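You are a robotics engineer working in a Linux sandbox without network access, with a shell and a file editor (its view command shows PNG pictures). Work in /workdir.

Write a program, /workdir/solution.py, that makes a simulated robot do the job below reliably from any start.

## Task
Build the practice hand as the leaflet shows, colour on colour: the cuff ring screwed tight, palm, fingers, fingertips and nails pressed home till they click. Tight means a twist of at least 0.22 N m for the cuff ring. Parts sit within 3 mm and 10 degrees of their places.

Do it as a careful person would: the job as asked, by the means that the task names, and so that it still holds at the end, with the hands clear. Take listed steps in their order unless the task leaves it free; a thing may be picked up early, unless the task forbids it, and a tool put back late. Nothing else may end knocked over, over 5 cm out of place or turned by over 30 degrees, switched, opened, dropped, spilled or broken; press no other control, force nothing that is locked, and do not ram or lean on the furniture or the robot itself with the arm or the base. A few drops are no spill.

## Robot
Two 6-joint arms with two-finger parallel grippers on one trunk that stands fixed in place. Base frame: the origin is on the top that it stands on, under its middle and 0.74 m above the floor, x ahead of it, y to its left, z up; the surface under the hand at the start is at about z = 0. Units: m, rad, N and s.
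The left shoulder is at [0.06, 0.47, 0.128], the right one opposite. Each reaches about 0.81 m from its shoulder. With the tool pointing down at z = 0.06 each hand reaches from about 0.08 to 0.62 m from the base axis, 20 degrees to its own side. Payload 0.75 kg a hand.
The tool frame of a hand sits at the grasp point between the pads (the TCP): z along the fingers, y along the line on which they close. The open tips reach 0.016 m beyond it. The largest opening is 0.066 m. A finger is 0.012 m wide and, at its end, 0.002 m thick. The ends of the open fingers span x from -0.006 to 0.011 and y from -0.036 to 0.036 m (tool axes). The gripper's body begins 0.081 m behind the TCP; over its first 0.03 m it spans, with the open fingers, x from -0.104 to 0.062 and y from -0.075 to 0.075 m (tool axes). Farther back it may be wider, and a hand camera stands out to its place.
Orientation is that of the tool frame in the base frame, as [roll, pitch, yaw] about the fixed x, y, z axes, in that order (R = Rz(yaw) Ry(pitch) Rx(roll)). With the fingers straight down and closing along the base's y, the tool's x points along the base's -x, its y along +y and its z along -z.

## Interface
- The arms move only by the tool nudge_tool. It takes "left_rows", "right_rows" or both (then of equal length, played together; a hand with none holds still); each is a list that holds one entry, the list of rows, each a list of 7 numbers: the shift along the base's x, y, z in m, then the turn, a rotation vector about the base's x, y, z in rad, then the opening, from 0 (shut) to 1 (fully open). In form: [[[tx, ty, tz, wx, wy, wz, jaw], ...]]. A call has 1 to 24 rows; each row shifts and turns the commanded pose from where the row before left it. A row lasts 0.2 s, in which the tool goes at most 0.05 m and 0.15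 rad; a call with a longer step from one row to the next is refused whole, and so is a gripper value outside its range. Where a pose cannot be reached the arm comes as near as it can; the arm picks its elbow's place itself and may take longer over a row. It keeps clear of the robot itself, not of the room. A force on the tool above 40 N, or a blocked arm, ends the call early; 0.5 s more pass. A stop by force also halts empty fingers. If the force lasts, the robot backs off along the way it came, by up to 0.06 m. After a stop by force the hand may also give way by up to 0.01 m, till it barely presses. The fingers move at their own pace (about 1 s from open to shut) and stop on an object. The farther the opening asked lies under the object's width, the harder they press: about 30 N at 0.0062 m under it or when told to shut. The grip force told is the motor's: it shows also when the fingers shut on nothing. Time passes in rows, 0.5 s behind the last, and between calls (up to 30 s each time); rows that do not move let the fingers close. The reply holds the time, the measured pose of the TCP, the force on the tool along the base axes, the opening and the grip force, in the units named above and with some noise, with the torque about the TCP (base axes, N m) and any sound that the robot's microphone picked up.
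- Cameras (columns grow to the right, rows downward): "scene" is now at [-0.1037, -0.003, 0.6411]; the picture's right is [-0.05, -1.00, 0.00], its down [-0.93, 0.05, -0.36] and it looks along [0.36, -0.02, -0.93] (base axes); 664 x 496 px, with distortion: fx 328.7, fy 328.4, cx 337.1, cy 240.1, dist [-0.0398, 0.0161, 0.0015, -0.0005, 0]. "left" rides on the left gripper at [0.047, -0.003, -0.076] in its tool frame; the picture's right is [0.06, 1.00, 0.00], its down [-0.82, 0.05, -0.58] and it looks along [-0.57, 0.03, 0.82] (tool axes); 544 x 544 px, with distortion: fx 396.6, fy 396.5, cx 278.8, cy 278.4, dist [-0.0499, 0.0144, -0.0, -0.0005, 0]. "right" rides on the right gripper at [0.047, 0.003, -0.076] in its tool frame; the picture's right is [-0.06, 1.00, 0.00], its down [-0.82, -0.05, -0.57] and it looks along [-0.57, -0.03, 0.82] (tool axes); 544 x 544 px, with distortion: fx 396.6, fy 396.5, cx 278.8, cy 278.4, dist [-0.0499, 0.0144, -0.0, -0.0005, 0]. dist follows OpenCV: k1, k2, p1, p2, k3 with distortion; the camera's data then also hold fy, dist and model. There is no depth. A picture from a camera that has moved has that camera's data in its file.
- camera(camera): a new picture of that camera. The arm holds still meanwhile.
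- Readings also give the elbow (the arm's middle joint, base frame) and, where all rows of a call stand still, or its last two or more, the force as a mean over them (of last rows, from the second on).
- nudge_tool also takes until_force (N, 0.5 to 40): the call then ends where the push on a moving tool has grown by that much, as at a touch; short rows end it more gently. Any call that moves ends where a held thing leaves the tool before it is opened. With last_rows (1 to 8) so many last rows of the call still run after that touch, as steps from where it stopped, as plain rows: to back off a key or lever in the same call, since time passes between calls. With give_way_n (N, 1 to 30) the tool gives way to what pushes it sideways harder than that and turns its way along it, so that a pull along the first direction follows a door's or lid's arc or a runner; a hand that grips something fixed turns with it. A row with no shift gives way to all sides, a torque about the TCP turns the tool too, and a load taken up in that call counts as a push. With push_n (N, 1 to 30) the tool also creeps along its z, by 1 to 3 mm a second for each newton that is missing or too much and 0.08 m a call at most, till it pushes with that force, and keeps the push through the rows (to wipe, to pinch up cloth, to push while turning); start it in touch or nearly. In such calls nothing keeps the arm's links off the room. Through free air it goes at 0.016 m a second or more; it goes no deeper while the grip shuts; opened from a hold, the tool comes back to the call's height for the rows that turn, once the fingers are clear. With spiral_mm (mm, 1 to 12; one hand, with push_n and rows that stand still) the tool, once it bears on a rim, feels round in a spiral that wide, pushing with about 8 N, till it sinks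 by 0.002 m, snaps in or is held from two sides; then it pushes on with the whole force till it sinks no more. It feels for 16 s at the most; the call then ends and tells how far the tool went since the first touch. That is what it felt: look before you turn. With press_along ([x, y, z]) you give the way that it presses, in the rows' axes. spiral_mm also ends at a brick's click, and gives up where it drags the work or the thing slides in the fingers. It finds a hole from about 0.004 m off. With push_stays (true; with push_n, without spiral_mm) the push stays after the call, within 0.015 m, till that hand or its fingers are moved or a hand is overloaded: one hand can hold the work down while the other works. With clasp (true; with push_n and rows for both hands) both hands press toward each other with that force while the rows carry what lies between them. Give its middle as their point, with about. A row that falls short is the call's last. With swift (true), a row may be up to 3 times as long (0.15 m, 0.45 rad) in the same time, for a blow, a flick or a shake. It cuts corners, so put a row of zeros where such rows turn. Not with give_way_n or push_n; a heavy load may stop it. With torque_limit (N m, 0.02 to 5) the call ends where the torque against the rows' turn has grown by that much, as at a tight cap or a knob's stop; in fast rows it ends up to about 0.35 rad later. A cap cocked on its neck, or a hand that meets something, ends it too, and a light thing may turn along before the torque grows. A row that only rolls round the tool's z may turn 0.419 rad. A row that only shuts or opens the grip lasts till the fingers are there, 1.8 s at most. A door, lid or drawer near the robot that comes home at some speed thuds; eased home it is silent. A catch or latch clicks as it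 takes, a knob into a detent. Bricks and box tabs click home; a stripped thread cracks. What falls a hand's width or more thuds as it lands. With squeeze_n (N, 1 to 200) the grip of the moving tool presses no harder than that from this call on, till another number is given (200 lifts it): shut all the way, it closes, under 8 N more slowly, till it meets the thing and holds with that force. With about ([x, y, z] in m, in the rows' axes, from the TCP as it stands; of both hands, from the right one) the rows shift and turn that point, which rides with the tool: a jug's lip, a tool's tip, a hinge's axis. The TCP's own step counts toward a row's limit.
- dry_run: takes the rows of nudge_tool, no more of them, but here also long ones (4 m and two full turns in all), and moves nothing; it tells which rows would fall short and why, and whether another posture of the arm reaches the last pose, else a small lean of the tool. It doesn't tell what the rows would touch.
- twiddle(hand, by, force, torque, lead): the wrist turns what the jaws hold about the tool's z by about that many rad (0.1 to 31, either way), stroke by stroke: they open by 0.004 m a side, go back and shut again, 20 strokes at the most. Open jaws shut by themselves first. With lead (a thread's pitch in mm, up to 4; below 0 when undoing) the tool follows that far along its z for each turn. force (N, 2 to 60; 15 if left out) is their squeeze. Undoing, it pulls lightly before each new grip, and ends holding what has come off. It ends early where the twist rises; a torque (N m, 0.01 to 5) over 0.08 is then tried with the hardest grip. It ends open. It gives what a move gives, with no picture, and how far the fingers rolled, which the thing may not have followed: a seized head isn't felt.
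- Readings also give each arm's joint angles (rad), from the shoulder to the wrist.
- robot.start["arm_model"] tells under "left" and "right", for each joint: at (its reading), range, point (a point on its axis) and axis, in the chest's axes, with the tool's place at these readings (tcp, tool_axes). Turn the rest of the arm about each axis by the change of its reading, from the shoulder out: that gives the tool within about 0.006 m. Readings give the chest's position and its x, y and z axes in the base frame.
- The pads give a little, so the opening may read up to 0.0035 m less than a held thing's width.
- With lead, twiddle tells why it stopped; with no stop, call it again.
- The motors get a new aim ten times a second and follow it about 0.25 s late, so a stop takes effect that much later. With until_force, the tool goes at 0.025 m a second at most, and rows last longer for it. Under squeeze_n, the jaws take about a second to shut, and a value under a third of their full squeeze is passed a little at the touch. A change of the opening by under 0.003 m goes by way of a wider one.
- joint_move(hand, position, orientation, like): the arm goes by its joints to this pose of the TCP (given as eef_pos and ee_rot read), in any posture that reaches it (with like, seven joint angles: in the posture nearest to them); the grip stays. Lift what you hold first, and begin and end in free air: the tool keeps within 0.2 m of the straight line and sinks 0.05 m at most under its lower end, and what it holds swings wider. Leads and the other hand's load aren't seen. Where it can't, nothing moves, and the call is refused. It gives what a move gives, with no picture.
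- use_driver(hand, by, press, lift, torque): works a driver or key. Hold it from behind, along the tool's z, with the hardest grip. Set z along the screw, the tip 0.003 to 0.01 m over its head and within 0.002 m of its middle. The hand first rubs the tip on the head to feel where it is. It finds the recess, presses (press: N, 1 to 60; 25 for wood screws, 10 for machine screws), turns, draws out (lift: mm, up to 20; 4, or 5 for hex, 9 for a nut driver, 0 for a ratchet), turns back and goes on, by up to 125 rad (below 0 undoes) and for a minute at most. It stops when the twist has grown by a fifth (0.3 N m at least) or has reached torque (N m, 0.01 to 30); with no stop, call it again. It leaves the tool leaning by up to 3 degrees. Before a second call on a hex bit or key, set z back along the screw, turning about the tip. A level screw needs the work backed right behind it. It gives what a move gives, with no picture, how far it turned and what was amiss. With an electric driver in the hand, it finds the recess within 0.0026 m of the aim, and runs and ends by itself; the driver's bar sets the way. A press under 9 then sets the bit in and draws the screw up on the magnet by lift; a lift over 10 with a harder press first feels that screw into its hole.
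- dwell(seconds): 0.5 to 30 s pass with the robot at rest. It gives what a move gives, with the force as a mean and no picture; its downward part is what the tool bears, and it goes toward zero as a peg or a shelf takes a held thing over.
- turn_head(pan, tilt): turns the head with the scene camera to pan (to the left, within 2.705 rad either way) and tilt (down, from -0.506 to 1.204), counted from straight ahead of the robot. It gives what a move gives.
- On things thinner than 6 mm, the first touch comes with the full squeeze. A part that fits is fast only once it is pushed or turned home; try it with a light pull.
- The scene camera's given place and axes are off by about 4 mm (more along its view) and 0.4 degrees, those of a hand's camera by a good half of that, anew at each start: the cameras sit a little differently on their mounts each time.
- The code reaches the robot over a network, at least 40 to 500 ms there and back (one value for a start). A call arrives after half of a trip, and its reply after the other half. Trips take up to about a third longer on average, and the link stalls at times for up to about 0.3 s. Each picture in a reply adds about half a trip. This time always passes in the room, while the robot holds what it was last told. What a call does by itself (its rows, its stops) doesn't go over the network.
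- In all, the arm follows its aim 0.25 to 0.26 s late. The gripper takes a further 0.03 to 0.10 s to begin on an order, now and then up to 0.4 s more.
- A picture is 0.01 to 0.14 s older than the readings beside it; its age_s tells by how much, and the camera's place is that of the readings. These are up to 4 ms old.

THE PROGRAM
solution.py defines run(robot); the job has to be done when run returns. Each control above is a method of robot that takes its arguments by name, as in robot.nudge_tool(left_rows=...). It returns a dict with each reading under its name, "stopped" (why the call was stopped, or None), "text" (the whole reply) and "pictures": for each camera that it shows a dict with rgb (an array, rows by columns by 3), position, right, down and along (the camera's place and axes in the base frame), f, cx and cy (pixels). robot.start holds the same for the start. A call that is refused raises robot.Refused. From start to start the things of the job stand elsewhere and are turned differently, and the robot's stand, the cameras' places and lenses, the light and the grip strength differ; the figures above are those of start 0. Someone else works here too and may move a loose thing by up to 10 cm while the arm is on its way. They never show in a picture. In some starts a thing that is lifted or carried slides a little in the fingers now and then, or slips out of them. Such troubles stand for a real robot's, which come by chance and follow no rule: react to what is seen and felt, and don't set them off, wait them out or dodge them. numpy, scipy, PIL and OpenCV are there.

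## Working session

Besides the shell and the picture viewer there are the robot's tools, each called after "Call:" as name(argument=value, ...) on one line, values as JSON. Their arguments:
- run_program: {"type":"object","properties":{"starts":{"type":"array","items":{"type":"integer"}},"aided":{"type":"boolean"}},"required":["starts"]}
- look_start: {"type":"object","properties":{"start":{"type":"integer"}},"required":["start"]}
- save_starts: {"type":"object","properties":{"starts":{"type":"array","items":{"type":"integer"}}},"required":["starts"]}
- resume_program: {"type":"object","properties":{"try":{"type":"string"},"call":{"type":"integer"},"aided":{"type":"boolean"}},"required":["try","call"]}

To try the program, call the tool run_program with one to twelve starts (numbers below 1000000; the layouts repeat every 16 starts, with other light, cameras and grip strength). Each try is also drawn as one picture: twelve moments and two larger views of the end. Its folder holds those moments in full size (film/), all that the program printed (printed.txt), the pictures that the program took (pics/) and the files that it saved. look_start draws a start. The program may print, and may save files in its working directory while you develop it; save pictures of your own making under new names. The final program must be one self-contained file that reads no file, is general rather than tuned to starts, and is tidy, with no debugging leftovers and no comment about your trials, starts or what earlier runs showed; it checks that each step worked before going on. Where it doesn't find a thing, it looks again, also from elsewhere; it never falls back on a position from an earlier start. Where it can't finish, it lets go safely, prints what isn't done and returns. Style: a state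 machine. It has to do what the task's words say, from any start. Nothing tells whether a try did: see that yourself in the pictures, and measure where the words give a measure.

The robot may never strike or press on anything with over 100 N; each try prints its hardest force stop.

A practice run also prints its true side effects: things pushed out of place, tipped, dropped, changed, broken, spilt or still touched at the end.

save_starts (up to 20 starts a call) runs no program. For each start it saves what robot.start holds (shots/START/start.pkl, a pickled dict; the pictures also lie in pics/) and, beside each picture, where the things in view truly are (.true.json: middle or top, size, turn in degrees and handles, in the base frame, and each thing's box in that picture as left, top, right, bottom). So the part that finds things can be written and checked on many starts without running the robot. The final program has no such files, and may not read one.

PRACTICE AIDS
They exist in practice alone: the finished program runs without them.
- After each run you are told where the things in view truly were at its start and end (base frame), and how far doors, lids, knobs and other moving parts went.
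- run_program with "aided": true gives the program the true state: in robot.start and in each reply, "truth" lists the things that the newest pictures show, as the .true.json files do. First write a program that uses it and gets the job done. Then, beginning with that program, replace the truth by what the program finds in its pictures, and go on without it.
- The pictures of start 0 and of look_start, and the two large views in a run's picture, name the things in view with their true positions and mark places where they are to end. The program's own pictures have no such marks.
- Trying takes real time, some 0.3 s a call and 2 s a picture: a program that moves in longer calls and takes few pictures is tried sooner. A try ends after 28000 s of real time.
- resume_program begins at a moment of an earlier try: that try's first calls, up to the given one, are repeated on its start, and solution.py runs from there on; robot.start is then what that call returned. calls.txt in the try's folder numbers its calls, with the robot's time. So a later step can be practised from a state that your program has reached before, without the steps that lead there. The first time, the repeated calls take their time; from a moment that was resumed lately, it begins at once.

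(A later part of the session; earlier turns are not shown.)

```bash
cd /workdir; cat src/k_work.py
```

```text
# ---------------------------------------------------------------- handling the parts

PUSH = 2.5              # N, one step of pressing
PUSHES = dict(wrist=1, ring=1, palm=7, finger=5, tip=5, nail=7)     # the most steps that a part gets
REST = 1.5              # N, left on a clicked part so that the hand does not pull it off again
FEELERS = (0, 0, 0, 1.3, -1.3, 2.5, -2.5)      # mm off the aim along the line of sight, try by try
RING_REST = 0.004       # how much higher the ring lies before it is screwed
UNSCREWED = np.array([0.0007, 0.0007, 0.001, 1.2 * DEG, 1.2 * DEG, 1 * DEG])
PITCH = 0.002
WIND_UP = 4.5 * DEG     # how far the wrist winds up before the base follows
TIGHT = 0.36            # N m over what the turning hand's own friction reads


class Lost(Trouble):
    """A thing does not show where it should."""

    def __init__(self, thing):
        super().__init__(f"the {thing.name} is not where it was")
        self.thing = thing


def find_again(world, arm, things, spread):
    """A look at the things, the first of which may have been shifted meanwhile."""
    view = arm.picture()
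    for share in (0.4, 1.5):
        world.belief.loosen(things[0].chain()[-1], spread * share)
        if world.look(view, things):
            return view
    raise Lost(things[0])


class Handling:
    """One arm takes one part to its goal."""

    def __init__(self, world, thing, move):
        self.world, self.thing, self.move, self.arm, self.aborted = world, thing, move, move.arm, False
        self.held_before = self.owed_before = 0

    # taking

    def grasp_pose(self):
        return self.thing.place @ self.move.hold.pose

    def approach(self):
        """Brings the open jaws before the part. False if it is turned otherwise than thought."""
        world, arm, thing = self.world, self.arm, self.thing
        take_turn(world, arm)
        arm.sync()
        travel(world, arm, arm.joints_at(back_off(self.grasp_pose(), 0.055)), self.move.hold.gape / OPENING)
        before, spread = thing.place, resting_spread(thing.chain()[-1].T)
        recheck(world, find_again(world, arm, [thing], spread), thing, spread)
        return norm(gap(thing.place, before) * np.repeat((1 / 0.015, 1 / (12 * DEG)), 3)) < 1

    def grasp(self):
        world, arm, thing = self.world, self.arm, self.thing
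        arm.go(back_off(self.grasp_pose(), 0.025))
        find_again(world, arm, [thing], resting_spread(thing.chain()[-1].T) / 4)
        for distance in (0.012, 0.004):
            arm.go(back_off(self.grasp_pose(), distance), pace=0.4)
        if not arm.settle(self.grasp_pose(), PADS, 0.001, 4):
            raise Lost(thing)
        arm.grip(0)
        if not max(self.move.hold.width - 0.006, 0.001) < arm.width < self.move.hold.width + 0.004:
            raise Lost(thing)
        T = inv(arm.T) @ thing.place
        world.put(thing.name, shifted(T, (0, -(T @ self.move.hold.pose)[1, 3], 0)), about_pads(T, GRIPPED), arm)
        arm.held = thing

    def lift(self):
        """False if the part turns out to be held otherwise than planned."""
        arm, start = self.arm, self.arm.T
        for height in (0.008, 0.03):
            arm.go(shifted(start, height * UP), pace=0.3, free=height > 0.01)
        self.see_held(arm.picture())
        return norm(gap(inv(self.thing.T), self.move.hold.pose)[3:]) < 10 * DEG

    def see_held(self, view):
        """Measures how the part sits in the jaws, where it may have slid."""
        world, thing = self.world, self.thing
        slid = slid_pose(world, view, thing)
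        if slid is None:
            world.belief.loosen(thing, about_pads(thing.T, CREPT))
        else:
            world.put(thing.name, slid, about_pads(slid, GRIPPED), self.arm)
        if self.arm.width < 0.001 or not world.look(view, [thing], alone=True):
            raise Lost(thing)

    # putting

    @property
    def goal(self):
        return self.move.goal if self.move.on is None else self.move.on.place @ self.move.goal

    @property
    def entry(self):
        return 0.0 if self.move.on is None else ENTRY[self.thing.kind]

    @property
    def bottom(self):
        return RING_REST * (self.thing.kind == "ring" and self.move.final)

    @property
    def clicks(self):
        return self.move.final and self.thing.name in CLICKING

    @property
    def error(self):
        return self.thing.place[:3, 3] - self.goal[:3, 3]

    def prick_ears(self):
        self.held_before, self.owed_before = self.world.ears.holding, max(self.world.clicks_owed, 0)

    @property
    def heard(self):
        return self.clicks * (self.world.ears.holding - self.held_before)

    @property
    def clicked(self):
        """While another part still owes its click, one click alone does not tell."""
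        return self.heard > self.owed_before

    def tool_at(self, height, aside=0):
        return shifted(self.goal, height * UP + aside) @ inv(self.thing.T)

    def carry(self):
        """Brings the part over its goal, high enough to touch nothing before it has looked."""
        world, arm = self.world, self.arm
        for _ in range(3):
            heights = self.entry + HOVER + np.arange(0.01, 0.07, 0.01)
            q = arm.joints_at(np.array([self.tool_at(height) for height in heights]))
            room = Space(world, arm, load=self.thing).room_at(np.nan_to_num(q), [arm.width])
            merit = np.where(leeway(q) > 0, np.minimum(room, 0.009) - 0.02 * heights, -1)
            travel(world, arm, q[merit.argmax()] if merit.max() > -1 else arm.joints_at(self.tool_at(self.entry + HOVER)))
            self.aim(STANDING / 3)
            if norm(self.error[:2]) < 0.015 and norm(gap(self.thing.place, self.goal)[3:]) < 12 * DEG:
                break
        while self.error[2] > self.entry + HOVER + 0.02:
            arm.go(self.tool_at(self.error[2] - 0.015))

    def aim(self, spread):
        """Looks at the held part together with the nearest thing that shows of what it goes on."""
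        world, view = self.world, self.arm.picture()
        self.see_held(view)
        if self.move.on is None:
            return
        chain = self.move.on.chain()
        for share in (1, 3):
            world.belief.loosen(chain[-1], spread * share)
            if any(world.look(view, [self.thing, landmark], alone=True) for landmark in chain):
                return
        raise Lost(self.move.on)

    def lower(self, bottom, aside=0):
        """Goes down in short steps, till the part is there or does not follow."""
        while not self.clicked and self.error[2] > bottom + 0.001:
            before = self.error[2]
            self.arm.go(self.tool_at(max(before - 0.006, bottom - 0.002), aside), pace=0.1, free=False)
            if before - self.error[2] < 0.001:
                break

    def insert(self):
        """Finds the way into the seat; where the part lands on the rim, it is lifted and aimed anew."""
        world, arm, thing, entry = self.world, self.arm, self.thing, self.entry
        for feeler in FEELERS:
            arm.go(self.tool_at(entry + HOVER))
            self.aim(STANDING / 30)
            aside = feeler * MM * level(heading(self.goal[:3, 3] - (arm.T @ arm.eye)[:3, 3]))
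            arm.go(self.tool_at(entry + 0.006, aside), pace=0.3)
            self.prick_ears()
            arm.settle(self.tool_at(entry + 0.0025, aside), thing.T[:3, 3], 0.0007, 5)
            self.lower(self.bottom, aside)
            if thing.kind == "nail" and self.error[2] > 0.003:
                self.press(2)
            if self.clicked or self.error[2] < min(entry - 0.0018, self.bottom + 0.008):
                if self.press_home():
                    return
            elif abs(self.error[2] - entry) < 0.002:
                world.touch(thing, self.move.on, self.error[2] - entry, 0.0004)
            self.draw_out()
        raise Trouble(f"the {thing.name} does not go in")

    def press(self, pushes):
        arm, start = self.arm, self.error
        for _ in range(pushes):
            if self.clicked or norm((self.error - start)[:2]) > 0.004:
                break
            arm.push(self.thing.place[:3, 3], -PUSH * UP)

    def press_home(self):
        """Presses on the part, and thereby on all that is under it. Whether it is all the way in."""
        self.press(PUSHES[self.thing.kind] if self.move.final else 1)
        return self.clicked or self.error[2] < self.bottom + 0.003 and (self.heard > 0 or not self.clicks)

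    def draw_out(self):
        """Lifts the part straight up, till it is clear of its seat."""
        for _ in range(int(self.entry / 0.005) + 3):
            if self.error[2] > self.entry + 0.004:
                return
            self.arm.go(shifted(self.arm.T, 0.008 * UP), pace=0.3, free=False)
        raise Trouble(f"the {self.thing.name} is stuck")

    def set_down(self):
        self.arm.go(self.tool_at(0.008), pace=0.4)
        self.lower(-0.004)

    def let_go(self):
        """Leaves the part where it is meant to be, and looks whether it stays."""
        world, arm, thing, move = self.world, self.arm, self.thing, self.move
        pops = world.ears.pops
        arm.relax(REST * self.clicks)
        if world.ears.pops > pops:
            self.prick_ears()
            self.press_home()
        if move.on is None:
            world.put(thing.name, shifted(move.goal, self.error * (1, 1, 0)), resting_spread(move.goal) / 2)
        else:
            spread = SEATED if self.clicks else UNSCREWED if self.bottom else IN_SLOT
            world.put(thing.name, shifted(move.goal, self.bottom * UP), spread, move.on)
        arm.held, start = None, arm.T
        arm.grip(loosened(move.hold.width))
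        for distance in (0.012, 0.035):
            arm.go(back_off(start, distance), pace=0.4)
        find_again(world, arm, [thing], STANDING / 3)

    # when it goes wrong

    def still_holds(self):
        self.arm.grip(0)
        return self.arm.width > max(self.move.hold.width - 0.008, 0.001)

    def abort(self):
        """Gets the part clear of its goal, to be set down elsewhere."""
        self.aborted = True
        if norm(self.error[:2]) < 0.01:
            self.draw_out()

    def abandon(self):
        """Lowers the part onto whatever is under it and lets go; where it then is has to be found out."""
        world, arm = self.world, self.arm
        try:
            for _ in range(30 * self.still_holds()):
                height = arm.T[2, 3]
                arm.go(shifted(arm.T, -0.009 * UP), pace=0.3, free=False)
                if height - arm.T[2, 3] < 0.003:
                    break
        except Trouble:
            arm.relax()
        arm.held = None
        world.forget(self.thing)


class Turning:
    """The upright hand turns the base or the ring with its last joint, stroke by stroke."""

    def __init__(self, world, planner):
        self.world, self.planner, self.arm, self.twists = world, planner, None, [0.1]

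    def take_hold(self, name, angle):
        """Grips for a turn by the angle (clockwise). Gives how much of it there is room for."""
        world, base = self.world, self.world["base"]
        stroke = self.planner.rolling(name, base.place)
        if stroke is None:
            raise Unreachable(f"no hand has room to turn the {name}")
        arm, (least, most) = stroke[0], stroke[1][:, 5]
        self.arm, angle = arm, np.clip(angle, least - most, most - least)
        first = np.clip(0, least + abs(angle) / 2, most - abs(angle) / 2) - angle / 2

        def tool_at(height):
            return over_axis(arm, base.place[:3, 3] * (1, 1, 0) + (ROLL_HEIGHT[name] + height) * UP, first)

        take_turn(world, arm)
        travel(world, arm, arm.joints_at(tool_at(0.055)), 1.0)
        for height, spread in ((0.03, STANDING), (0.012, STANDING / 5)):
            find_again(world, arm, [base], spread)
            arm.go(tool_at(height))
        arm.go(tool_at(0.004), pace=0.3)
        if not arm.settle(tool_at(0), PADS, 0.0008, 4):
            raise Lost(world[name])
        arm.grip(0)
        if abs(arm.width - 2 * MM * (DIM["base"][2] if name == "base" else DIM["ring"][0])) > 0.004:
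            raise Lost(world[name])
        return angle

    def release(self):
        arm = self.arm
        arm.relax()
        arm.grip(OPENING)
        arm.go(shifted(arm.T, 0.015 * UP), pace=0.4)
        arm.go(shifted(arm.T, 0.04 * UP))

    def move_base(self, goal):
        """One stroke toward the goal, with the base gripped by its boss."""
        world, base = self.world, self.world["base"]
        turn = gap(base.place, goal)[5]
        angle = self.take_hold("base", turn + WIND_UP * np.sign(turn))
        arm, grip = self.arm, inv(self.arm.T) @ base.place
        arm.roll(angle, pace=0.5)
        for _ in range(16):
            step = (goal - arm.T @ grip)[:3, 3] * (1, 1, 0)
            if norm(step) < 0.012:
                break
            arm.push(arm.T[:3, 3], 2 * step / norm(step))
        turn = rot_z(WIND_UP * np.sign(angle) - angle) @ base.place[:3, :3]
        world.put("base", pose((arm.T @ grip)[:3, 3] * (1, 1, 0), turn), STANDING * (0.5, 0.5, 1, 1, 1, 3))
        self.release()
        if not recheck(world, arm.picture(), base, STANDING)[0]:
            raise Lost(base)

    def screw(self, angle):
        """One stroke on the ring. Gives how far it has turned, and whether it is tight."""
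        angle = self.take_hold("ring", angle)
        arm, start, tight = self.arm, self.arm.q[5], False
        if angle < 0:
            arm.roll(angle, PITCH * angle / (2 * np.pi), pace=0.5)
        arm.push(arm.T[:3, 3], -PUSH * UP)
        for _ in range(15):
            more = min(start + angle - arm.q[5], 0.8)
            if tight or more < 0.1:
                break
            if arm.roll(more, PITCH * more / (2 * np.pi), pace=0.5, torque_limit=0.15):
                self.twists.append(arm.torque[2])
            else:
                tight = self.tighten(start + angle)
        turned = arm.q[5] - start
        self.release()
        return turned, tight

    def tighten(self, end):
        """Creeps on. True once the twist is high enough, or stays up while the jaws slip."""
        arm, twists = self.arm, []
        arm.relax()
        arm.push(arm.T[:3, 3], -2 * PUSH * UP)
        while len(twists) < 14 and arm.q[5] < end:
            arm.roll(2.5 * DEG)
            twists.append(arm.torque[2] - np.median(self.twists))
            if len(twists) > 2 and min(twists[-2:]) > TIGHT:
                return True
            if len(twists) > 4 and max(twists[-3:]) < 0.1:
                return False
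        return len(twists) > 8 and np.median(twists[-6:]) > 0.7 * TIGHT
```

```bash
cd /workdir; cat src/a_geo.py src/b_shape.py
```

```text
import re
from collections import Counter, namedtuple
from enum import Enum
from functools import lru_cache

import cv2
import numpy as np
from scipy.linalg import block_diag
from scipy.sparse.csgraph import dijkstra
from scipy.spatial import ConvexHull
from scipy.spatial.transform import Rotation

MM = 0.001
DEG = np.pi / 180
UP = np.array([0.0, 0.0, 1.0])


# ---------------------------------------------------------------- geometry

def rot(vector):
    return cv2.Rodrigues(np.asarray(vector, float))[0]


def rotvec(matrix):
    return Rotation.from_matrix(matrix).as_rotvec()


def rot_about(axis, angle):
    i, j = (axis + 1) % 3, (axis + 2) % 3
    R = np.zeros(np.shape(angle) + (3, 3))
    R[..., axis, axis] = 1
    R[..., i, i] = R[..., j, j] = np.cos(angle)
    R[..., j, i], R[..., i, j] = np.sin(angle), -np.sin(angle)
    return R


def rot_x(angle):
    return rot_about(0, angle)


def rot_y(angle):
    return rot_about(1, angle)


def rot_z(angle):
    return rot_about(2, angle)


def pose(position=(0, 0, 0), turn=np.eye(3)):
    """One pose, or many."""
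    T = np.zeros(np.broadcast_shapes(np.shape(position)[:-1], turn.shape[:-2]) + (4, 4))
    T[..., :3, :3], T[..., :3, 3], T[..., 3, 3] = turn, position, 1
    return T


def inv(T):
    return pose(-T[:3, :3].T @ T[:3, 3], T[:3, :3].T)


def carry(T, points):
    points = np.asarray(points, float)
    return points @ np.swapaxes(T[..., :3, :3], -1, -2) + (T[:3, 3] if T.ndim == 2 else T[..., None, :3, 3])


def shifted(T, by):
    return pose(T[..., :3, 3] + by, T[..., :3, :3])


def nudged(T, step):
    """T shifted by step[:3] and turned by step[3:] about its own origin."""
    return pose(T[:3, 3] + step[:3], rot(step[3:]) @ T[:3, :3])


def gap(A, B):
    """The step that takes B to A."""
    return np.r_[A[:3, 3] - B[:3, 3], rotvec(A[:3, :3] @ B[:3, :3].T)]


def norm(v):
    return np.linalg.norm(v, axis=-1)


def wrap(a):
    return (a + np.pi) % (2 * np.pi) - np.pi


def heading(v):
    return np.arctan2(v[1], v[0])


def level(a):
    return np.array([np.cos(a), np.sin(a), 0.0])


def tilt_of(T):
    return np.arccos(np.clip(T[2, 2], -1, 1))
# ---------------------------------------------------------------- shapes of the parts (mm)
# A part's frame: origin under its socket, z up, the thumb toward -x, the nails toward -y.

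ANY, SKIN, WHITE, DARK, METAL, HOLE, RED, YELLOW, GREEN, BLUE, PURPLE, GOLD, JAW = range(13)
COLOURS = ("red", "yellow", "green", "blue", "purple")
PAINT = dict(zip(COLOURS, (RED, YELLOW, GREEN, BLUE, PURPLE)))


class Shape:
    """A stack of convex slabs and flat faces. Pieces of one surface have no edge between them.
    For keeping clear of it there are coarser blocks: middle, half sizes and the corners' radius."""

    def __init__(self):
        self.chunks, self.pieces, self.blocks, self.count, self.surfaces = [], [], [], 0, 0

    def block(self, rings, rounded):
        first = 0
        for k in range(1, len(rings)):
            if k == len(rings) - 1 or abs(rings[k][0, 2] - rings[first][0, 2]) >= 14:
                points = np.concatenate(rings[first:k + 1]) * MM
                half = np.ptp(points, axis=0) / 2
                self.blocks.append(np.r_[points.min(0) + half, half, half[:2].min() * rounded])
                first = k

    def surface(self):
        self.surfaces += 1
        return self.surfaces

    def add(self, points, stuff, surface=None, normal=(0, 0, 0), height=None, trust=1.0, ahead=0.0):
        points = np.asarray(points, float) * MM
        height = points[:, 2].mean() if height is None else height * MM
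        self.chunks.append(points)
        self.pieces.append((self.count, self.count + len(points), stuff,
                            surface or self.surface(), height, trust, ahead * MM, *normal))
        self.count += len(points)

    def loft(self, rings, stuff, cap=None, trust=1.0):
        surface = self.surface()
        self.block(rings, 1)
        for low, high in zip(rings, rings[1:]):
            self.add(np.r_[low, high], stuff, surface, trust=trust)
        if cap is not None:
            self.add(rings[-1], cap, normal=UP, trust=trust)

    def prism(self, rings, stuff, trust=1.0):
        """A loft of few corners (counterclockwise), with an edge round every face."""
        self.block(rings, 0)
        for low, high in zip(rings, rings[1:]):
            for a in range(len(low)):
                quad = np.array([low[a - 1], low[a], high[a], high[a - 1]])
                self.add(quad, stuff, normal=np.cross(quad[1] - quad[0], quad[3] - quad[0]),
                         height=rings[-1][0, 2], trust=trust)
        self.add(rings[-1], stuff, normal=UP, trust=trust)

    def peg(self, x, y, z, size):
        wide, narrow, deep, high, bevel = size
        self.prism([key(x, y, z, wide, narrow, deep), key(x, y, z + high - bevel, wide, narrow, deep),
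                    key(x, y, z + high, wide - 2.4 * bevel, narrow - 1.6 * bevel, deep - 2 * bevel)], WHITE)

    def socket(self, rim, stuff, size):
        self.add(rim, stuff, normal=-UP)
        self.add(key(0, 0, -0.02, size[0] + 2, size[1] + 1.6, size[2] + 1.6), ANY, normal=-UP, trust=0.5)

    def done(self):
        self.points = np.concatenate(self.chunks)
        table = np.array(self.pieces, float)
        self.start, self.end, self.stuff, self.surface_of = table[:, :4].T.astype(int)
        (self.height, self.trust, self.ahead), self.normal = table[:, 4:7].T, table[:, 7:]
        self.low, self.high = self.points.min(0), self.points.max(0)
        self.middle = (self.low + self.high) / 2
        self.blocks = np.array(self.blocks)
        return self


def oval(z, rx, ry=None, x=0.0, y=0.0, corners=40):
    a = np.arange(corners) * 2 * np.pi / corners
    swell = 1 + (np.pi / corners) ** 2 / 3
    ry = rx if ry is None else ry
    return np.c_[x + swell * rx * np.cos(a), y + swell * ry * np.sin(a), np.full(corners, z)]


def key(x, y, z, wide, narrow, deep):
    return np.array([[x - wide / 2, y - deep / 2, z], [x + wide / 2, y - deep / 2, z],
                     [x + narrow / 2, y + deep / 2, z], [x - narrow / 2, y + deep / 2, z]])


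def box(x, y, z, wide, deep):
    return key(x, y, z, wide, wide, deep)


def base_shape(covered):
    radius, high, boss, top = DIM["base"]
    s = Shape()
    s.loft([oval(0, radius, corners=90), oval(high, radius, corners=90)], DARK, DARK)
    s.loft([oval(high, boss), oval(top, boss)], ANY, trust=0.1)
    s.add(oval(top, boss, corners=60), METAL, normal=UP)
    if "wrist" not in covered:
        s.peg(0, 0, top, DIM["base peg"])
    return s.done()


def wrist_shape(covered):
    flange, thick, rx0, ry0, rx1, ry1, rx2, ry2, top = DIM["wrist"]
    s = Shape()
    s.loft([oval(0, flange), oval(thick, flange)], SKIN, SKIN)
    s.socket(oval(0, flange), SKIN, DIM["base peg"])
    at = np.linspace(0, 1, 7)
    rx, ry = (np.polyval(np.polyfit([0, 0.5, 1], r, 2), at) for r in ((rx0, rx1, rx2), (ry0, ry1, ry2)))
    s.loft([oval(thick + (top - thick) * t, a, b) for t, a, b in zip(at, rx, ry)], SKIN, SKIN)
    if not covered:
        s.peg(0, 0, top, DIM["wrist peg"])
    return s.done()


def ring_shape(covered):
    grip, grip_high, outer, inner, high = DIM["ring"]
    s = Shape()
    s.loft([oval(0, grip, corners=60), oval(grip_high, grip, corners=60),
            oval(high, outer, corners=60)], GOLD, GOLD)
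    s.add(oval(high + 0.02, inner, corners=60), ANY, normal=UP)
    return s.done()


def palm_shape(covered):
    s = Shape()
    for limb in ("palm body", "palm thumb"):
        rings = [oval(z, (x1 - x0) / 2, ry, (x0 + x1) / 2) for z, x0, x1, ry in DIM[limb]]
        s.loft(rings, SKIN, trust=0.08)
        if limb == "palm body":
            s.socket(rings[0], SKIN, DIM["wrist peg"])
    for colour in COLOURS:
        x, z, radius = DIM[colour + " stub"]
        band = z - DIM["band"][0]
        s.loft([oval(band - d, radius, x=x) for d in (8, 4, 0)], SKIN, trust=0.1)
        s.loft([oval(band, radius, x=x), oval(z, radius, x=x)], PAINT[colour], PAINT[colour])
        if colour + " finger" not in covered:
            s.peg(x, 0, z, DIM["peg"])
    return s.done()


def finger_shape(colour, covered):
    foot, head, bend, top = DIM[colour + " finger"]
    band = DIM["band"][1]
    s = Shape()
    s.loft([oval(0, foot), oval(band, foot)], PAINT[colour])
    s.socket(oval(0, foot), PAINT[colour], DIM["peg"])
    rings = [oval(band, foot)]
    for t, wide, share, deep in DIM["finger profile"]:
        radius = foot + (head - foot) * t
        rings.append(oval(band + (top - band) * t, radius * wide, radius * deep, bend * share))
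    s.loft(rings + [oval(top, head, x=bend)], SKIN, SKIN)
    if not covered:
        s.peg(bend, 0, top, DIM["peg"])
    return s.done()


def tip_shape(colour, covered):
    foot, radius, shelf, top, cut, slot = DIM[colour + " tip"]
    band = DIM["band"][1]
    dome, belly, slot_wide, slot_deep = DIM["tip"]
    s = Shape()
    s.loft([oval(0, foot), oval(band, foot)], PAINT[colour])
    s.socket(oval(0, foot), PAINT[colour], DIM["peg"])
    rings = [oval(band + (shelf - band) * t, foot + (radius - foot) * t + belly * 4 * t * (1 - t))
             for t in np.linspace(0, 1, 6)]
    surface, flat = s.surface(), s.surface()
    s.block([rings[0], rings[-1]], 1)
    for low, high in zip(rings, rings[1:]):
        s.add(np.r_[low, high], SKIN, surface)
    s.add(rings[-1], SKIN, normal=UP)
    if not covered:
        s.add(box(0, -slot, shelf + 0.02, slot_wide, slot_deep), HOLE, normal=UP)
    neck = top - dome * radius
    steps = [(shelf, radius), ((shelf + neck) / 2, radius)]
    steps += [(neck + dome * radius * np.sin(a), radius * np.cos(a)) for a in np.arange(0, 85, 12) * DEG]
    rings = [np.maximum(oval(z, r), [-99, -cut, 0]) for z, r in steps]
    s.block(rings[:4], 0.8)
    s.block(rings[3:], 1)
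    chords = [box(0, -cut, z, 2 * np.sqrt(max(r * r - cut * cut, 0)), 0) for z, r in steps]
    for k in range(len(steps) - 1):
        s.add(np.r_[rings[k], rings[k + 1], chords[k], chords[k + 1]], SKIN, surface)
        if k < 8:
            s.add(np.r_[chords[k], chords[k + 1]], SKIN, flat, normal=(0, -1, 0),
                  height=(steps[k][0] + steps[k + 1][0]) / 2 + 0.01)
    return s.done()


def nail_shape(colour, covered):
    """Its origin is the middle of the tab's root."""
    wide, front = DIM[colour + " nail"]
    back, curve = DIM["nail"]
    s = Shape()
    if not covered:
        tab_wide, deep, long, bevel = DIM["tab"]
        s.prism([box(0, 0, -long, tab_wide - 2 * bevel, deep - 0.6), box(0, 0, bevel - long, tab_wide, deep),
                 box(0, 0, 0, tab_wide, deep)], SKIN)

    def arc(z, half, y):
        x = np.linspace(-1, 1, 9) * half
        return np.c_[x, y - front + x * x / (curve * wide), np.full(9, z)]

    arcs = [arc(z, share * wide / 2, y) for z, share, y in DIM["nail profile"]]
    shell, skin = s.surface(), s.surface()
    s.block([arcs[0], np.concatenate(arcs)], 0.5)
    for low, high in zip(arcs, arcs[1:]):
        s.add(np.r_[low, high, low + (0, 0.8, 0), high + (0, 0.8, 0)], PAINT[colour], shell)
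    backing = np.concatenate([box(0, back - 0.7, z, share * wide, 1.4) for z, share in DIM["backing"]])
    for side in (-1, 1):
        s.add(backing, SKIN, skin, normal=(0, side, 0), trust=0.7, ahead=8 * side)
    return s.done()


def board_shape(nails):
    long, wide, high = DIM["board"]
    s = Shape()
    s.prism([box(0, 0, z, long, wide - 2.7 * nails) for z in (0, high)], DARK, trust=0.25)
    if nails:
        pitch, row, top = DIM["nail board"]
        block_wide, block_deep, aside, slot_wide, slot_deep = DIM["nail block"]
        for k in range(-2, 3):
            s.prism([box(k * pitch, row + aside, z, block_wide, block_deep) for z in (high, top)], WHITE)
            s.add(box(k * pitch, row, top + 0.02, slot_wide, slot_deep), HOLE, normal=UP)
        s.peg(*DIM["palm peg"][:2], high, DIM["palm peg"][2:])
    else:
        pitch, row = DIM["finger board"]
        for k in range(-2, 3):
            for y in (-row, row):
                s.peg(k * pitch, y, high, DIM["board peg"])
    return s.done()


def leaflet_shape():
    wide, high, lean = DIM["leaflet"]
    s = Shape()
    s.prism([box(0, 4, z, wide, 8) for z in (0, high)], WHITE, trust=0)
    return s.done()


def jaws_shape(width):
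    """Both gripper fingers in the tool's frame."""
    s = Shape()
    for side in (-1, 1):
        rings = [np.array([[x, side * (width / MM / 2 + y), z] for x in (x0, x1) for y in (inner, outer)])
                 for z, x0, x1, inner, outer in DIM["jaw"]]
        s.loft(rings, JAW)
    return s.done()
```

```bash
cd /workdir; cat src/c_see.py
```

```text
# ---------------------------------------------------------------- pictures

# For each stuff: hue (degrees in the log-colour plane), its tolerance, least and most
# colourfulness, least and most brightness against the table.
LOOKS = np.array([
    (0, 999, -9, 9, -9, 9),          # any
    (-38, 19, 0.16, 1.15, 0.1, 9),   # skin
    (0, 999, -9, 0.2, 0.33, 9),      # white
    (0, 999, -9, 0.28, -9, 0.6),     # dark
    (0, 999, -9, 0.22, -9, 9),       # metal
    (0, 999, -9, 9, -9, 0.55),       # hole
    (3, 22, 0.36, 9, -9, 9),         # red
    (-78, 18, 0.46, 9, 0.1, 9),      # yellow
    (-150, 38, 0.2, 9, -9, 9),       # green
    (122, 38, 0.24, 9, -9, 9),       # blue
    (54, 28, 0.26, 9, -9, 9),        # purple
    (-76, 18, 0.3, 9, -9, 9),        # gold
    (0, 999, -9, 0.28, -9, 0.4),     # jaw
], np.float32)
GAMMA = 2.0
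SHAPE_ERROR = np.array([0.00012] * 3 + [0.3 * DEG] * 3 + [1, 1])


def ramp(x, width):
    return np.clip(0.5 + x / width, 0, 1)


def camera_pose(picture):
    axes = np.column_stack([picture[k] for k in ("right", "down", "along")])
    return pose(picture["position"], Rotation.from_matrix(axes).as_matrix())


class View:
    """One picture, white-balanced. Its camera has the pose eye on a carrier."""

    def __init__(self, picture, carrier, eye):
        self.carrier, self.eye = carrier, eye
        self.f = np.array([picture["f"], picture.get("fy", picture["f"])])
        self.centre = np.array([picture["cx"], picture["cy"]])
        self.dist = np.array(picture.get("dist", np.zeros(5)), float)
        rgb = np.asarray(picture["rgb"], np.float32)[..., :3]
        self.size = np.array(rgb.shape[1::-1])
        sample = rgb[::4, ::4].reshape(-1, 3) + 1
        pale = sample[(sample.max(1) < 1.22 * sample.min(1)) & (sample.max(1) < 252)]
        bright = pale[pale.sum(1) >= 0.8 * np.percentile(pale.sum(1), 92)] if len(pale) > 200 else sample
        self.white = np.median(bright, axis=0)
        self.rgb = cv2.GaussianBlur(rgb * (200 / self.white).astype(np.float32), (0, 0), 0.6)
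        self.masks = {}

    @property
    def T(self):
        return self.carrier.T @ self.eye

    def pixels(self, points):
        """Where points in the camera's frame show."""
        x, y = (points[:, :2] / np.maximum(points[:, 2:], 0.01)).T
        k1, k2, p1, p2 = self.dist[:4]
        r = np.minimum(x * x + y * y, 2.0)
        k = 1 + k1 * r + k2 * r * r
        return self.centre + self.f * np.c_[x * k + 2 * p1 * x * y + p2 * (r + 2 * x * x),
                                            y * k + 2 * p2 * x * y + p1 * (r + 2 * y * y)]

    def project(self, points):
        return self.pixels(carry(inv(self.T), np.atleast_2d(points)))

    def rays(self, pixels):
        K = np.array([[self.f[0], 0, self.centre[0]], [0, self.f[1], self.centre[1]], [0, 0, 1]])
        xy = cv2.undistortPoints(np.array(pixels, float).reshape(-1, 1, 2), K, self.dist)[:, 0]
        rays = np.c_[xy, np.ones(len(xy))] @ self.T[:3, :3].T
        return rays / norm(rays)[:, None]

    def on_plane(self, pixels, z):
        rays = self.rays(pixels)
        return self.T[:3, 3] + rays * ((z - self.T[2, 3]) / np.minimum(rays[:, 2:], -0.02))

    def mask(self, stuff):
        if stuff not in self.masks:
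            if "traits" not in self.masks:
                self.masks["traits"] = traits(self.rgb)
            self.masks[stuff] = likeness(self.masks["traits"], LOOKS[stuff])
        return self.masks[stuff]


def traits(rgb):
    logs = np.log(np.maximum(rgb, 0) + 8)
    a, b = logs[..., 0] - logs[..., 1], logs[..., 2] - logs[..., 1]
    return np.degrees(np.arctan2(b, a)), np.hypot(a, b), rgb.mean(-1) / 200


def likeness(seen, look):
    hue, strength, light = seen
    off = np.abs((hue - look[0] + 180) % 360 - 180)
    return (ramp(look[1] - off, 10) * ramp(strength - look[2], 0.12) * ramp(look[3] - strength, 0.15)
            * ramp(light - look[4], 0.12) * ramp(look[5] - light, 0.2))


class Body:
    """A shape at a pose: in the base frame, or in the frame of what it is on (a body or a hand)."""

    def __init__(self, shape, T, on=None):
        self.shape, self.T, self.on = shape, T, on
        self.mute = False
        self.match = self.seen = 0.0

    @property
    def place(self):
        return self.T if self.on is None else self.on.place @ self.T

    @property
    def middle(self):
        return carry(self.place, self.shape.middle)

    def chain(self):
        return [self] + ([] if self.on is None else self.on.chain())

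    def shift(self, step):
        self.T = nudged(self.T, step)


class Drawing:
    """The bodies as the view should show them, painted far to near."""

    def __init__(self, view, bodies):
        clouds, rows, count = [], [], 0
        for b, body in enumerate(bodies):
            s, T = body.shape, inv(view.T) @ body.place
            eye = inv(T)[:3, 3]
            cloud = carry(T, s.points)
            facing = ((eye - s.points[s.start]) * s.normal).sum(1) >= 0
            shown = facing & (np.minimum.reduceat(cloud[:, 2], s.start) > 0.012)
            far = np.abs(s.height - eye[2]) - s.ahead - (s.stuff == JAW)
            rows.append(np.c_[far, s.start + count, s.end + count, s.stuff, s.surface_of + 1000 * b,
                              s.trust * (not body.mute), np.full(len(far), b)][shown])
            clouds.append(cloud)
            count += len(cloud)
        self.cloud = np.concatenate(clouds)
        self.uv = np.clip(view.pixels(self.cloud), -1500, 2000).astype(np.float32)
        rows = np.concatenate(rows)
        rows = np.r_[[[9, 0, 0, ANY, -1, 0, -1]], rows[np.argsort(-rows[:, 0], kind="stable")]]
        self.stuff, self.surface, self.body = rows[:, [3, 4, 6]].T.astype(int)
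        self.trust = rows[:, 5]
        self.ranks = np.zeros(view.size[::-1], np.uint16)
        self.hulls = []
        fixed = np.round(self.uv * 16).astype(np.int32)
        for rank, (start, end) in enumerate(rows[1:, 1:3].astype(int).tolist(), 1):
            hull = cv2.convexHull(self.uv[start:end], returnPoints=False)[:, 0] + start
            cv2.fillConvexPoly(self.ranks, fixed[hull], rank, 8, 4)
            if self.trust[rank] > 0 and len(hull) > 2:
                self.hulls.append((rank, hull))

    def rank_at(self, uv):
        u, v = np.round(uv).astype(int).T
        return self.ranks[np.clip(v, 0, self.ranks.shape[0] - 1), np.clip(u, 0, self.ranks.shape[1] - 1)]

    def edges(self, pitch=3.0):
        """Points along the visible edges, with their outward normals and the stuff on both sides."""
        if not self.hulls:
            return None
        a = np.concatenate([h for _, h in self.hulls])
        sizes = np.array([len(h) for _, h in self.hulls])
        following = np.arange(1, len(a) + 1)
        following[np.cumsum(sizes) - 1] -= sizes
        b, rank = a[following], np.repeat([r for r, _ in self.hulls], sizes)
        along = (self.uv[b] - self.uv[a]).astype(float)
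        length = norm(along) + 1e-9
        reach = np.cumsum(length)
        at = np.arange(pitch / 2, reach[-1], pitch)
        k = np.searchsorted(reach, at)
        t = (1 - (reach[k] - at) / length[k])[:, None]
        a, b, rank = a[k], b[k], rank[k]
        uv = self.uv[a] + t * along[k]
        normal = along[k][:, ::-1] * (1, -1) / length[k][:, None]
        inner, outer = self.rank_at(uv - 1.2 * normal), self.rank_at(uv + 1.6 * normal)
        keep = ((self.surface[inner] == self.surface[rank]) & (outer < rank)
                & (self.surface[outer] != self.surface[rank])
                & (self.stuff[self.rank_at(uv + 5 * normal)] != JAW)
                & (uv > 6).all(1) & (uv < np.array(self.ranks.shape[::-1]) - 7).all(1))
        a, b, t, rank, outer = a[keep], b[keep], t[keep], rank[keep], outer[keep]
        return dict(uv=uv[keep], normal=normal[keep], point=self.cloud[a] * (1 - t) + self.cloud[b] * t,
                    inside=self.stuff[rank], outside=self.stuff[outer], trust=self.trust[rank],
                    body=self.body[rank])


def find_edges(view, edges, reach):
    """How far along its normal each edge point truly shows (pixels), and how sure that is."""
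    steps = np.arange(-reach - 3, reach + 3.1, 0.5, dtype=np.float32)
    line = edges["uv"][:, None] + steps[None, :, None] * edges["normal"][:, None]
    side = edges["normal"][:, None, ::-1] * (1, -1)
    colours = sum(cv2.remap(view.rgb, (line + k * side).astype(np.float32), None, cv2.INTER_LINEAR,
                            borderMode=cv2.BORDER_REPLICATE) for k in (-1, 0, 1)) / 3
    n = len(steps)
    light = (np.maximum(colours, 0) / 200) ** GAMMA
    slope = norm(light[:, 7:n - 3] - light[:, 3:n - 7])
    contrast = norm(colours[:, 7:n - 3] - colours[:, 3:n - 7])[:, 1:-1]
    seen = traits(colours)
    inner = likeness(seen, LOOKS[edges["inside"]].T[..., None])
    outer = likeness(seen, LOOKS[edges["outside"]].T[..., None])
    unknown = ((edges["outside"] == ANY) & np.isin(edges["inside"], (SKIN, DARK, GOLD)))[:, None]
    outer = np.where(unknown, 1 - 0.7 * inner, outer)
    mid, before, after = slope[:, 1:-1], slope[:, :-2], slope[:, 2:]
    fits = (0.08 + 0.92 * np.maximum(inner[:, 2:n - 10], inner[:, :n - 12])) \
        * (0.08 + 0.92 * np.maximum(outer[:, 10:n - 2], outer[:, 12:]))
    score = (mid >= before) * (mid > after) * contrast ** 2 / (contrast ** 2 + 18 ** 2) * fits
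    best = np.argmax(score * np.exp(-0.7 * (steps[6:-6] / reach) ** 2), axis=1)
    row = np.arange(len(best))
    mid, before, after = mid[row, best], before[row, best], after[row, best]
    offset = steps[6:-6][best] + 0.25 * np.clip((after - before) / (2 * mid - before - after + 1e-6), -1, 1)
    return offset, score[row, best]


def pixel_gradient(view, edges):
    """Pixels along each edge's normal for a metre that its point moves in the camera's frame."""
    X = edges["point"]
    xy = X[:, :2] / X[:, 2:]
    n = edges["normal"] * view.f / X[:, 2:] * (1 + 2 * view.dist[0] * (xy ** 2).sum(1, keepdims=True))
    return np.c_[n, -(n * xy).sum(1)]


def sway_of(loose, points, moved):
    """How frames at the points shift and turn as the loose things do; moved says which thing carries which."""
    J = np.zeros((len(points), 6, 6 * len(loose)))
    for k, thing in enumerate(loose):
        place, part = thing.place, J[..., 6 * k:6 * k + 6]
        axes = place[:3, :3] @ thing.T[:3, :3].T
        part[:, :3, :3] = part[:, 3:, 3:] = axes
        part[:, :3, 3:] = np.cross(axes.T, points[:, None] - place[:3, 3]).transpose(0, 2, 1)
        part *= moved[k][:, None, None]
    return J


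def fit(view, bodies, loose, prior, reaches, starts=None):
    """Moves the loose things till the bodies' edges lie on the picture's. The first of them carries
    the camera; prior is their joint covariance. Gives the whole step and the new covariance.
    Each body may show a little stouter or more askew than drawn: that says nothing of its pose."""
    starts = starts or [thing.T for thing in loose]
    shown, size = [k for k, body in enumerate(bodies) if not body.mute], 6 * len(loose)
    moves = np.array([[thing in bodies[k].chain() for k in shown] for thing in loose], float)
    moves[0] -= 1
    H = H0 = np.eye(size + 8 * len(shown))
    H0[:size, :size] = np.linalg.inv(prior)
    for body in bodies:
        body.match = body.seen = 0.0
    for reach in reaches:
        edges = Drawing(view, bodies).edges()
        if edges is None or len(edges["uv"]) < 8:
            break
        offset, score = find_edges(view, edges, reach)
        g, owner = pixel_gradient(view, edges) @ view.T[:3, :3].T, np.searchsorted(shown, edges["body"])
        middles, skin = np.array([bodies[k].middle for k in shown]), edges["inside"] == SKIN
        stout = (edges["outside"] != edges["inside"]) * np.hypot(0.25, np.where(skin, 0.15, 0.04) * MM * norm(g))
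        J = np.zeros((len(g), len(shown), 8))
        J[np.arange(len(g)), owner] = np.c_[g, np.cross(carry(view.T, edges["point"]) - middles[owner], g),
                                            stout * skin, stout * ~skin]
        J = J.reshape(len(g), -1)
        M = np.c_[np.pad(sway_of(loose, middles, moves), ((0, 0), (0, 2), (0, 0))).reshape(-1, size),
                  np.diag(np.tile(SHAPE_ERROR, len(shown)))]
        pull = H0[:, :size] @ np.concatenate([gap(T0, thing.T) for T0, thing in zip(starts, loose)])
        left = offset
        for width in np.array([0.8, 0.5, 0.3, 0.3]) * reach:
            w = score * edges["trust"] / (1 + (left / width) ** 2) ** 2
            H = H0 + M.T @ (J.T @ (J * w[:, None])) @ M
            step = np.linalg.solve(H, pull + M.T @ (J.T @ (w * offset)))
            left = offset - J @ (M @ step)
        for k, thing in enumerate(loose):
            thing.T = nudged(thing.T, step[6 * k:6 * k + 6])
        good = np.minimum(score / 0.4, 1) * np.exp(-0.5 * (left / 0.8) ** 2)
        plain = edges["trust"] * np.where(edges["inside"] == edges["outside"], 0.25, 1)
        for k in shown:
            rows = edges["body"] == k
            bodies[k].seen = plain[rows].sum()
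            bodies[k].match = (good * plain)[rows].sum() / (bodies[k].seen + 1e-6)
    return np.concatenate([gap(thing.T, T0) for T0, thing in zip(starts, loose)]), np.linalg.inv(H)[:size, :size]


def coverage(view, bodies, body, stuff):
    """The share of the body's drawn stuff that has this colour in the picture."""
    drawing = Drawing(view, bodies)
    drawn = ((drawing.body == bodies.index(body)) & (drawing.stuff == stuff))[drawing.ranks]
    return view.mask(stuff)[drawn].sum() / (drawn.sum() + 20)


def slide(view, bodies, moving, reach):
    """The shift in the picture, up to reach pixels, that best lays the moving bodies' colours on it."""
    drawing = Drawing(view, bodies)
    stuff = drawing.stuff[drawing.ranks]
    shown = np.array([not b.mute and b in moving for b in bodies] + [False])[drawing.body][drawing.ranks]
    if shown.sum() < 20:
        return np.zeros(2), 0.0
    x, y, w, h = cv2.boundingRect(cv2.dilate(shown.astype(np.uint8), np.ones((13, 13), np.uint8)))
    stuff, shown = stuff[y:y + h, x:x + w], shown[y:y + h, x:x + w]
    total, full = 0.0, 1e-6
    for kind in np.unique(stuff[shown]):
        if kind in (ANY, METAL, HOLE) or kind == WHITE and SKIN in stuff[shown]:
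            continue
        inside = ((stuff == kind) & shown).astype(np.uint8)
        around = cv2.dilate(inside, np.ones((11, 11), np.uint8)) * (stuff != kind) * (stuff != JAW)
        core = cv2.erode(inside, np.ones((15, 15), np.uint8))
        weight = 3.0 if RED <= kind <= PURPLE else 1.0 if kind != DARK else 0.5
        pattern = weight * (inside - 0.8 * core - 0.6 * around).astype(np.float32)
        seen = cv2.copyMakeBorder(view.mask(kind), reach, reach, reach, reach, cv2.BORDER_REPLICATE)
        total = total + cv2.matchTemplate(seen[y:y + h + 2 * reach, x:x + w + 2 * reach], pattern, cv2.TM_CCORR)
        full += pattern[pattern > 0].sum()
    if np.isscalar(total):
        return np.zeros(2), 0.0
    steps = np.arange(-reach, reach + 1) / reach
    score = total / full - 0.12 * (steps[:, None] ** 2 + steps ** 2)
    v, u = np.unravel_index(np.argmax(score), score.shape)
    return np.array([u - reach, v - reach], float), total[v, u] / full
```

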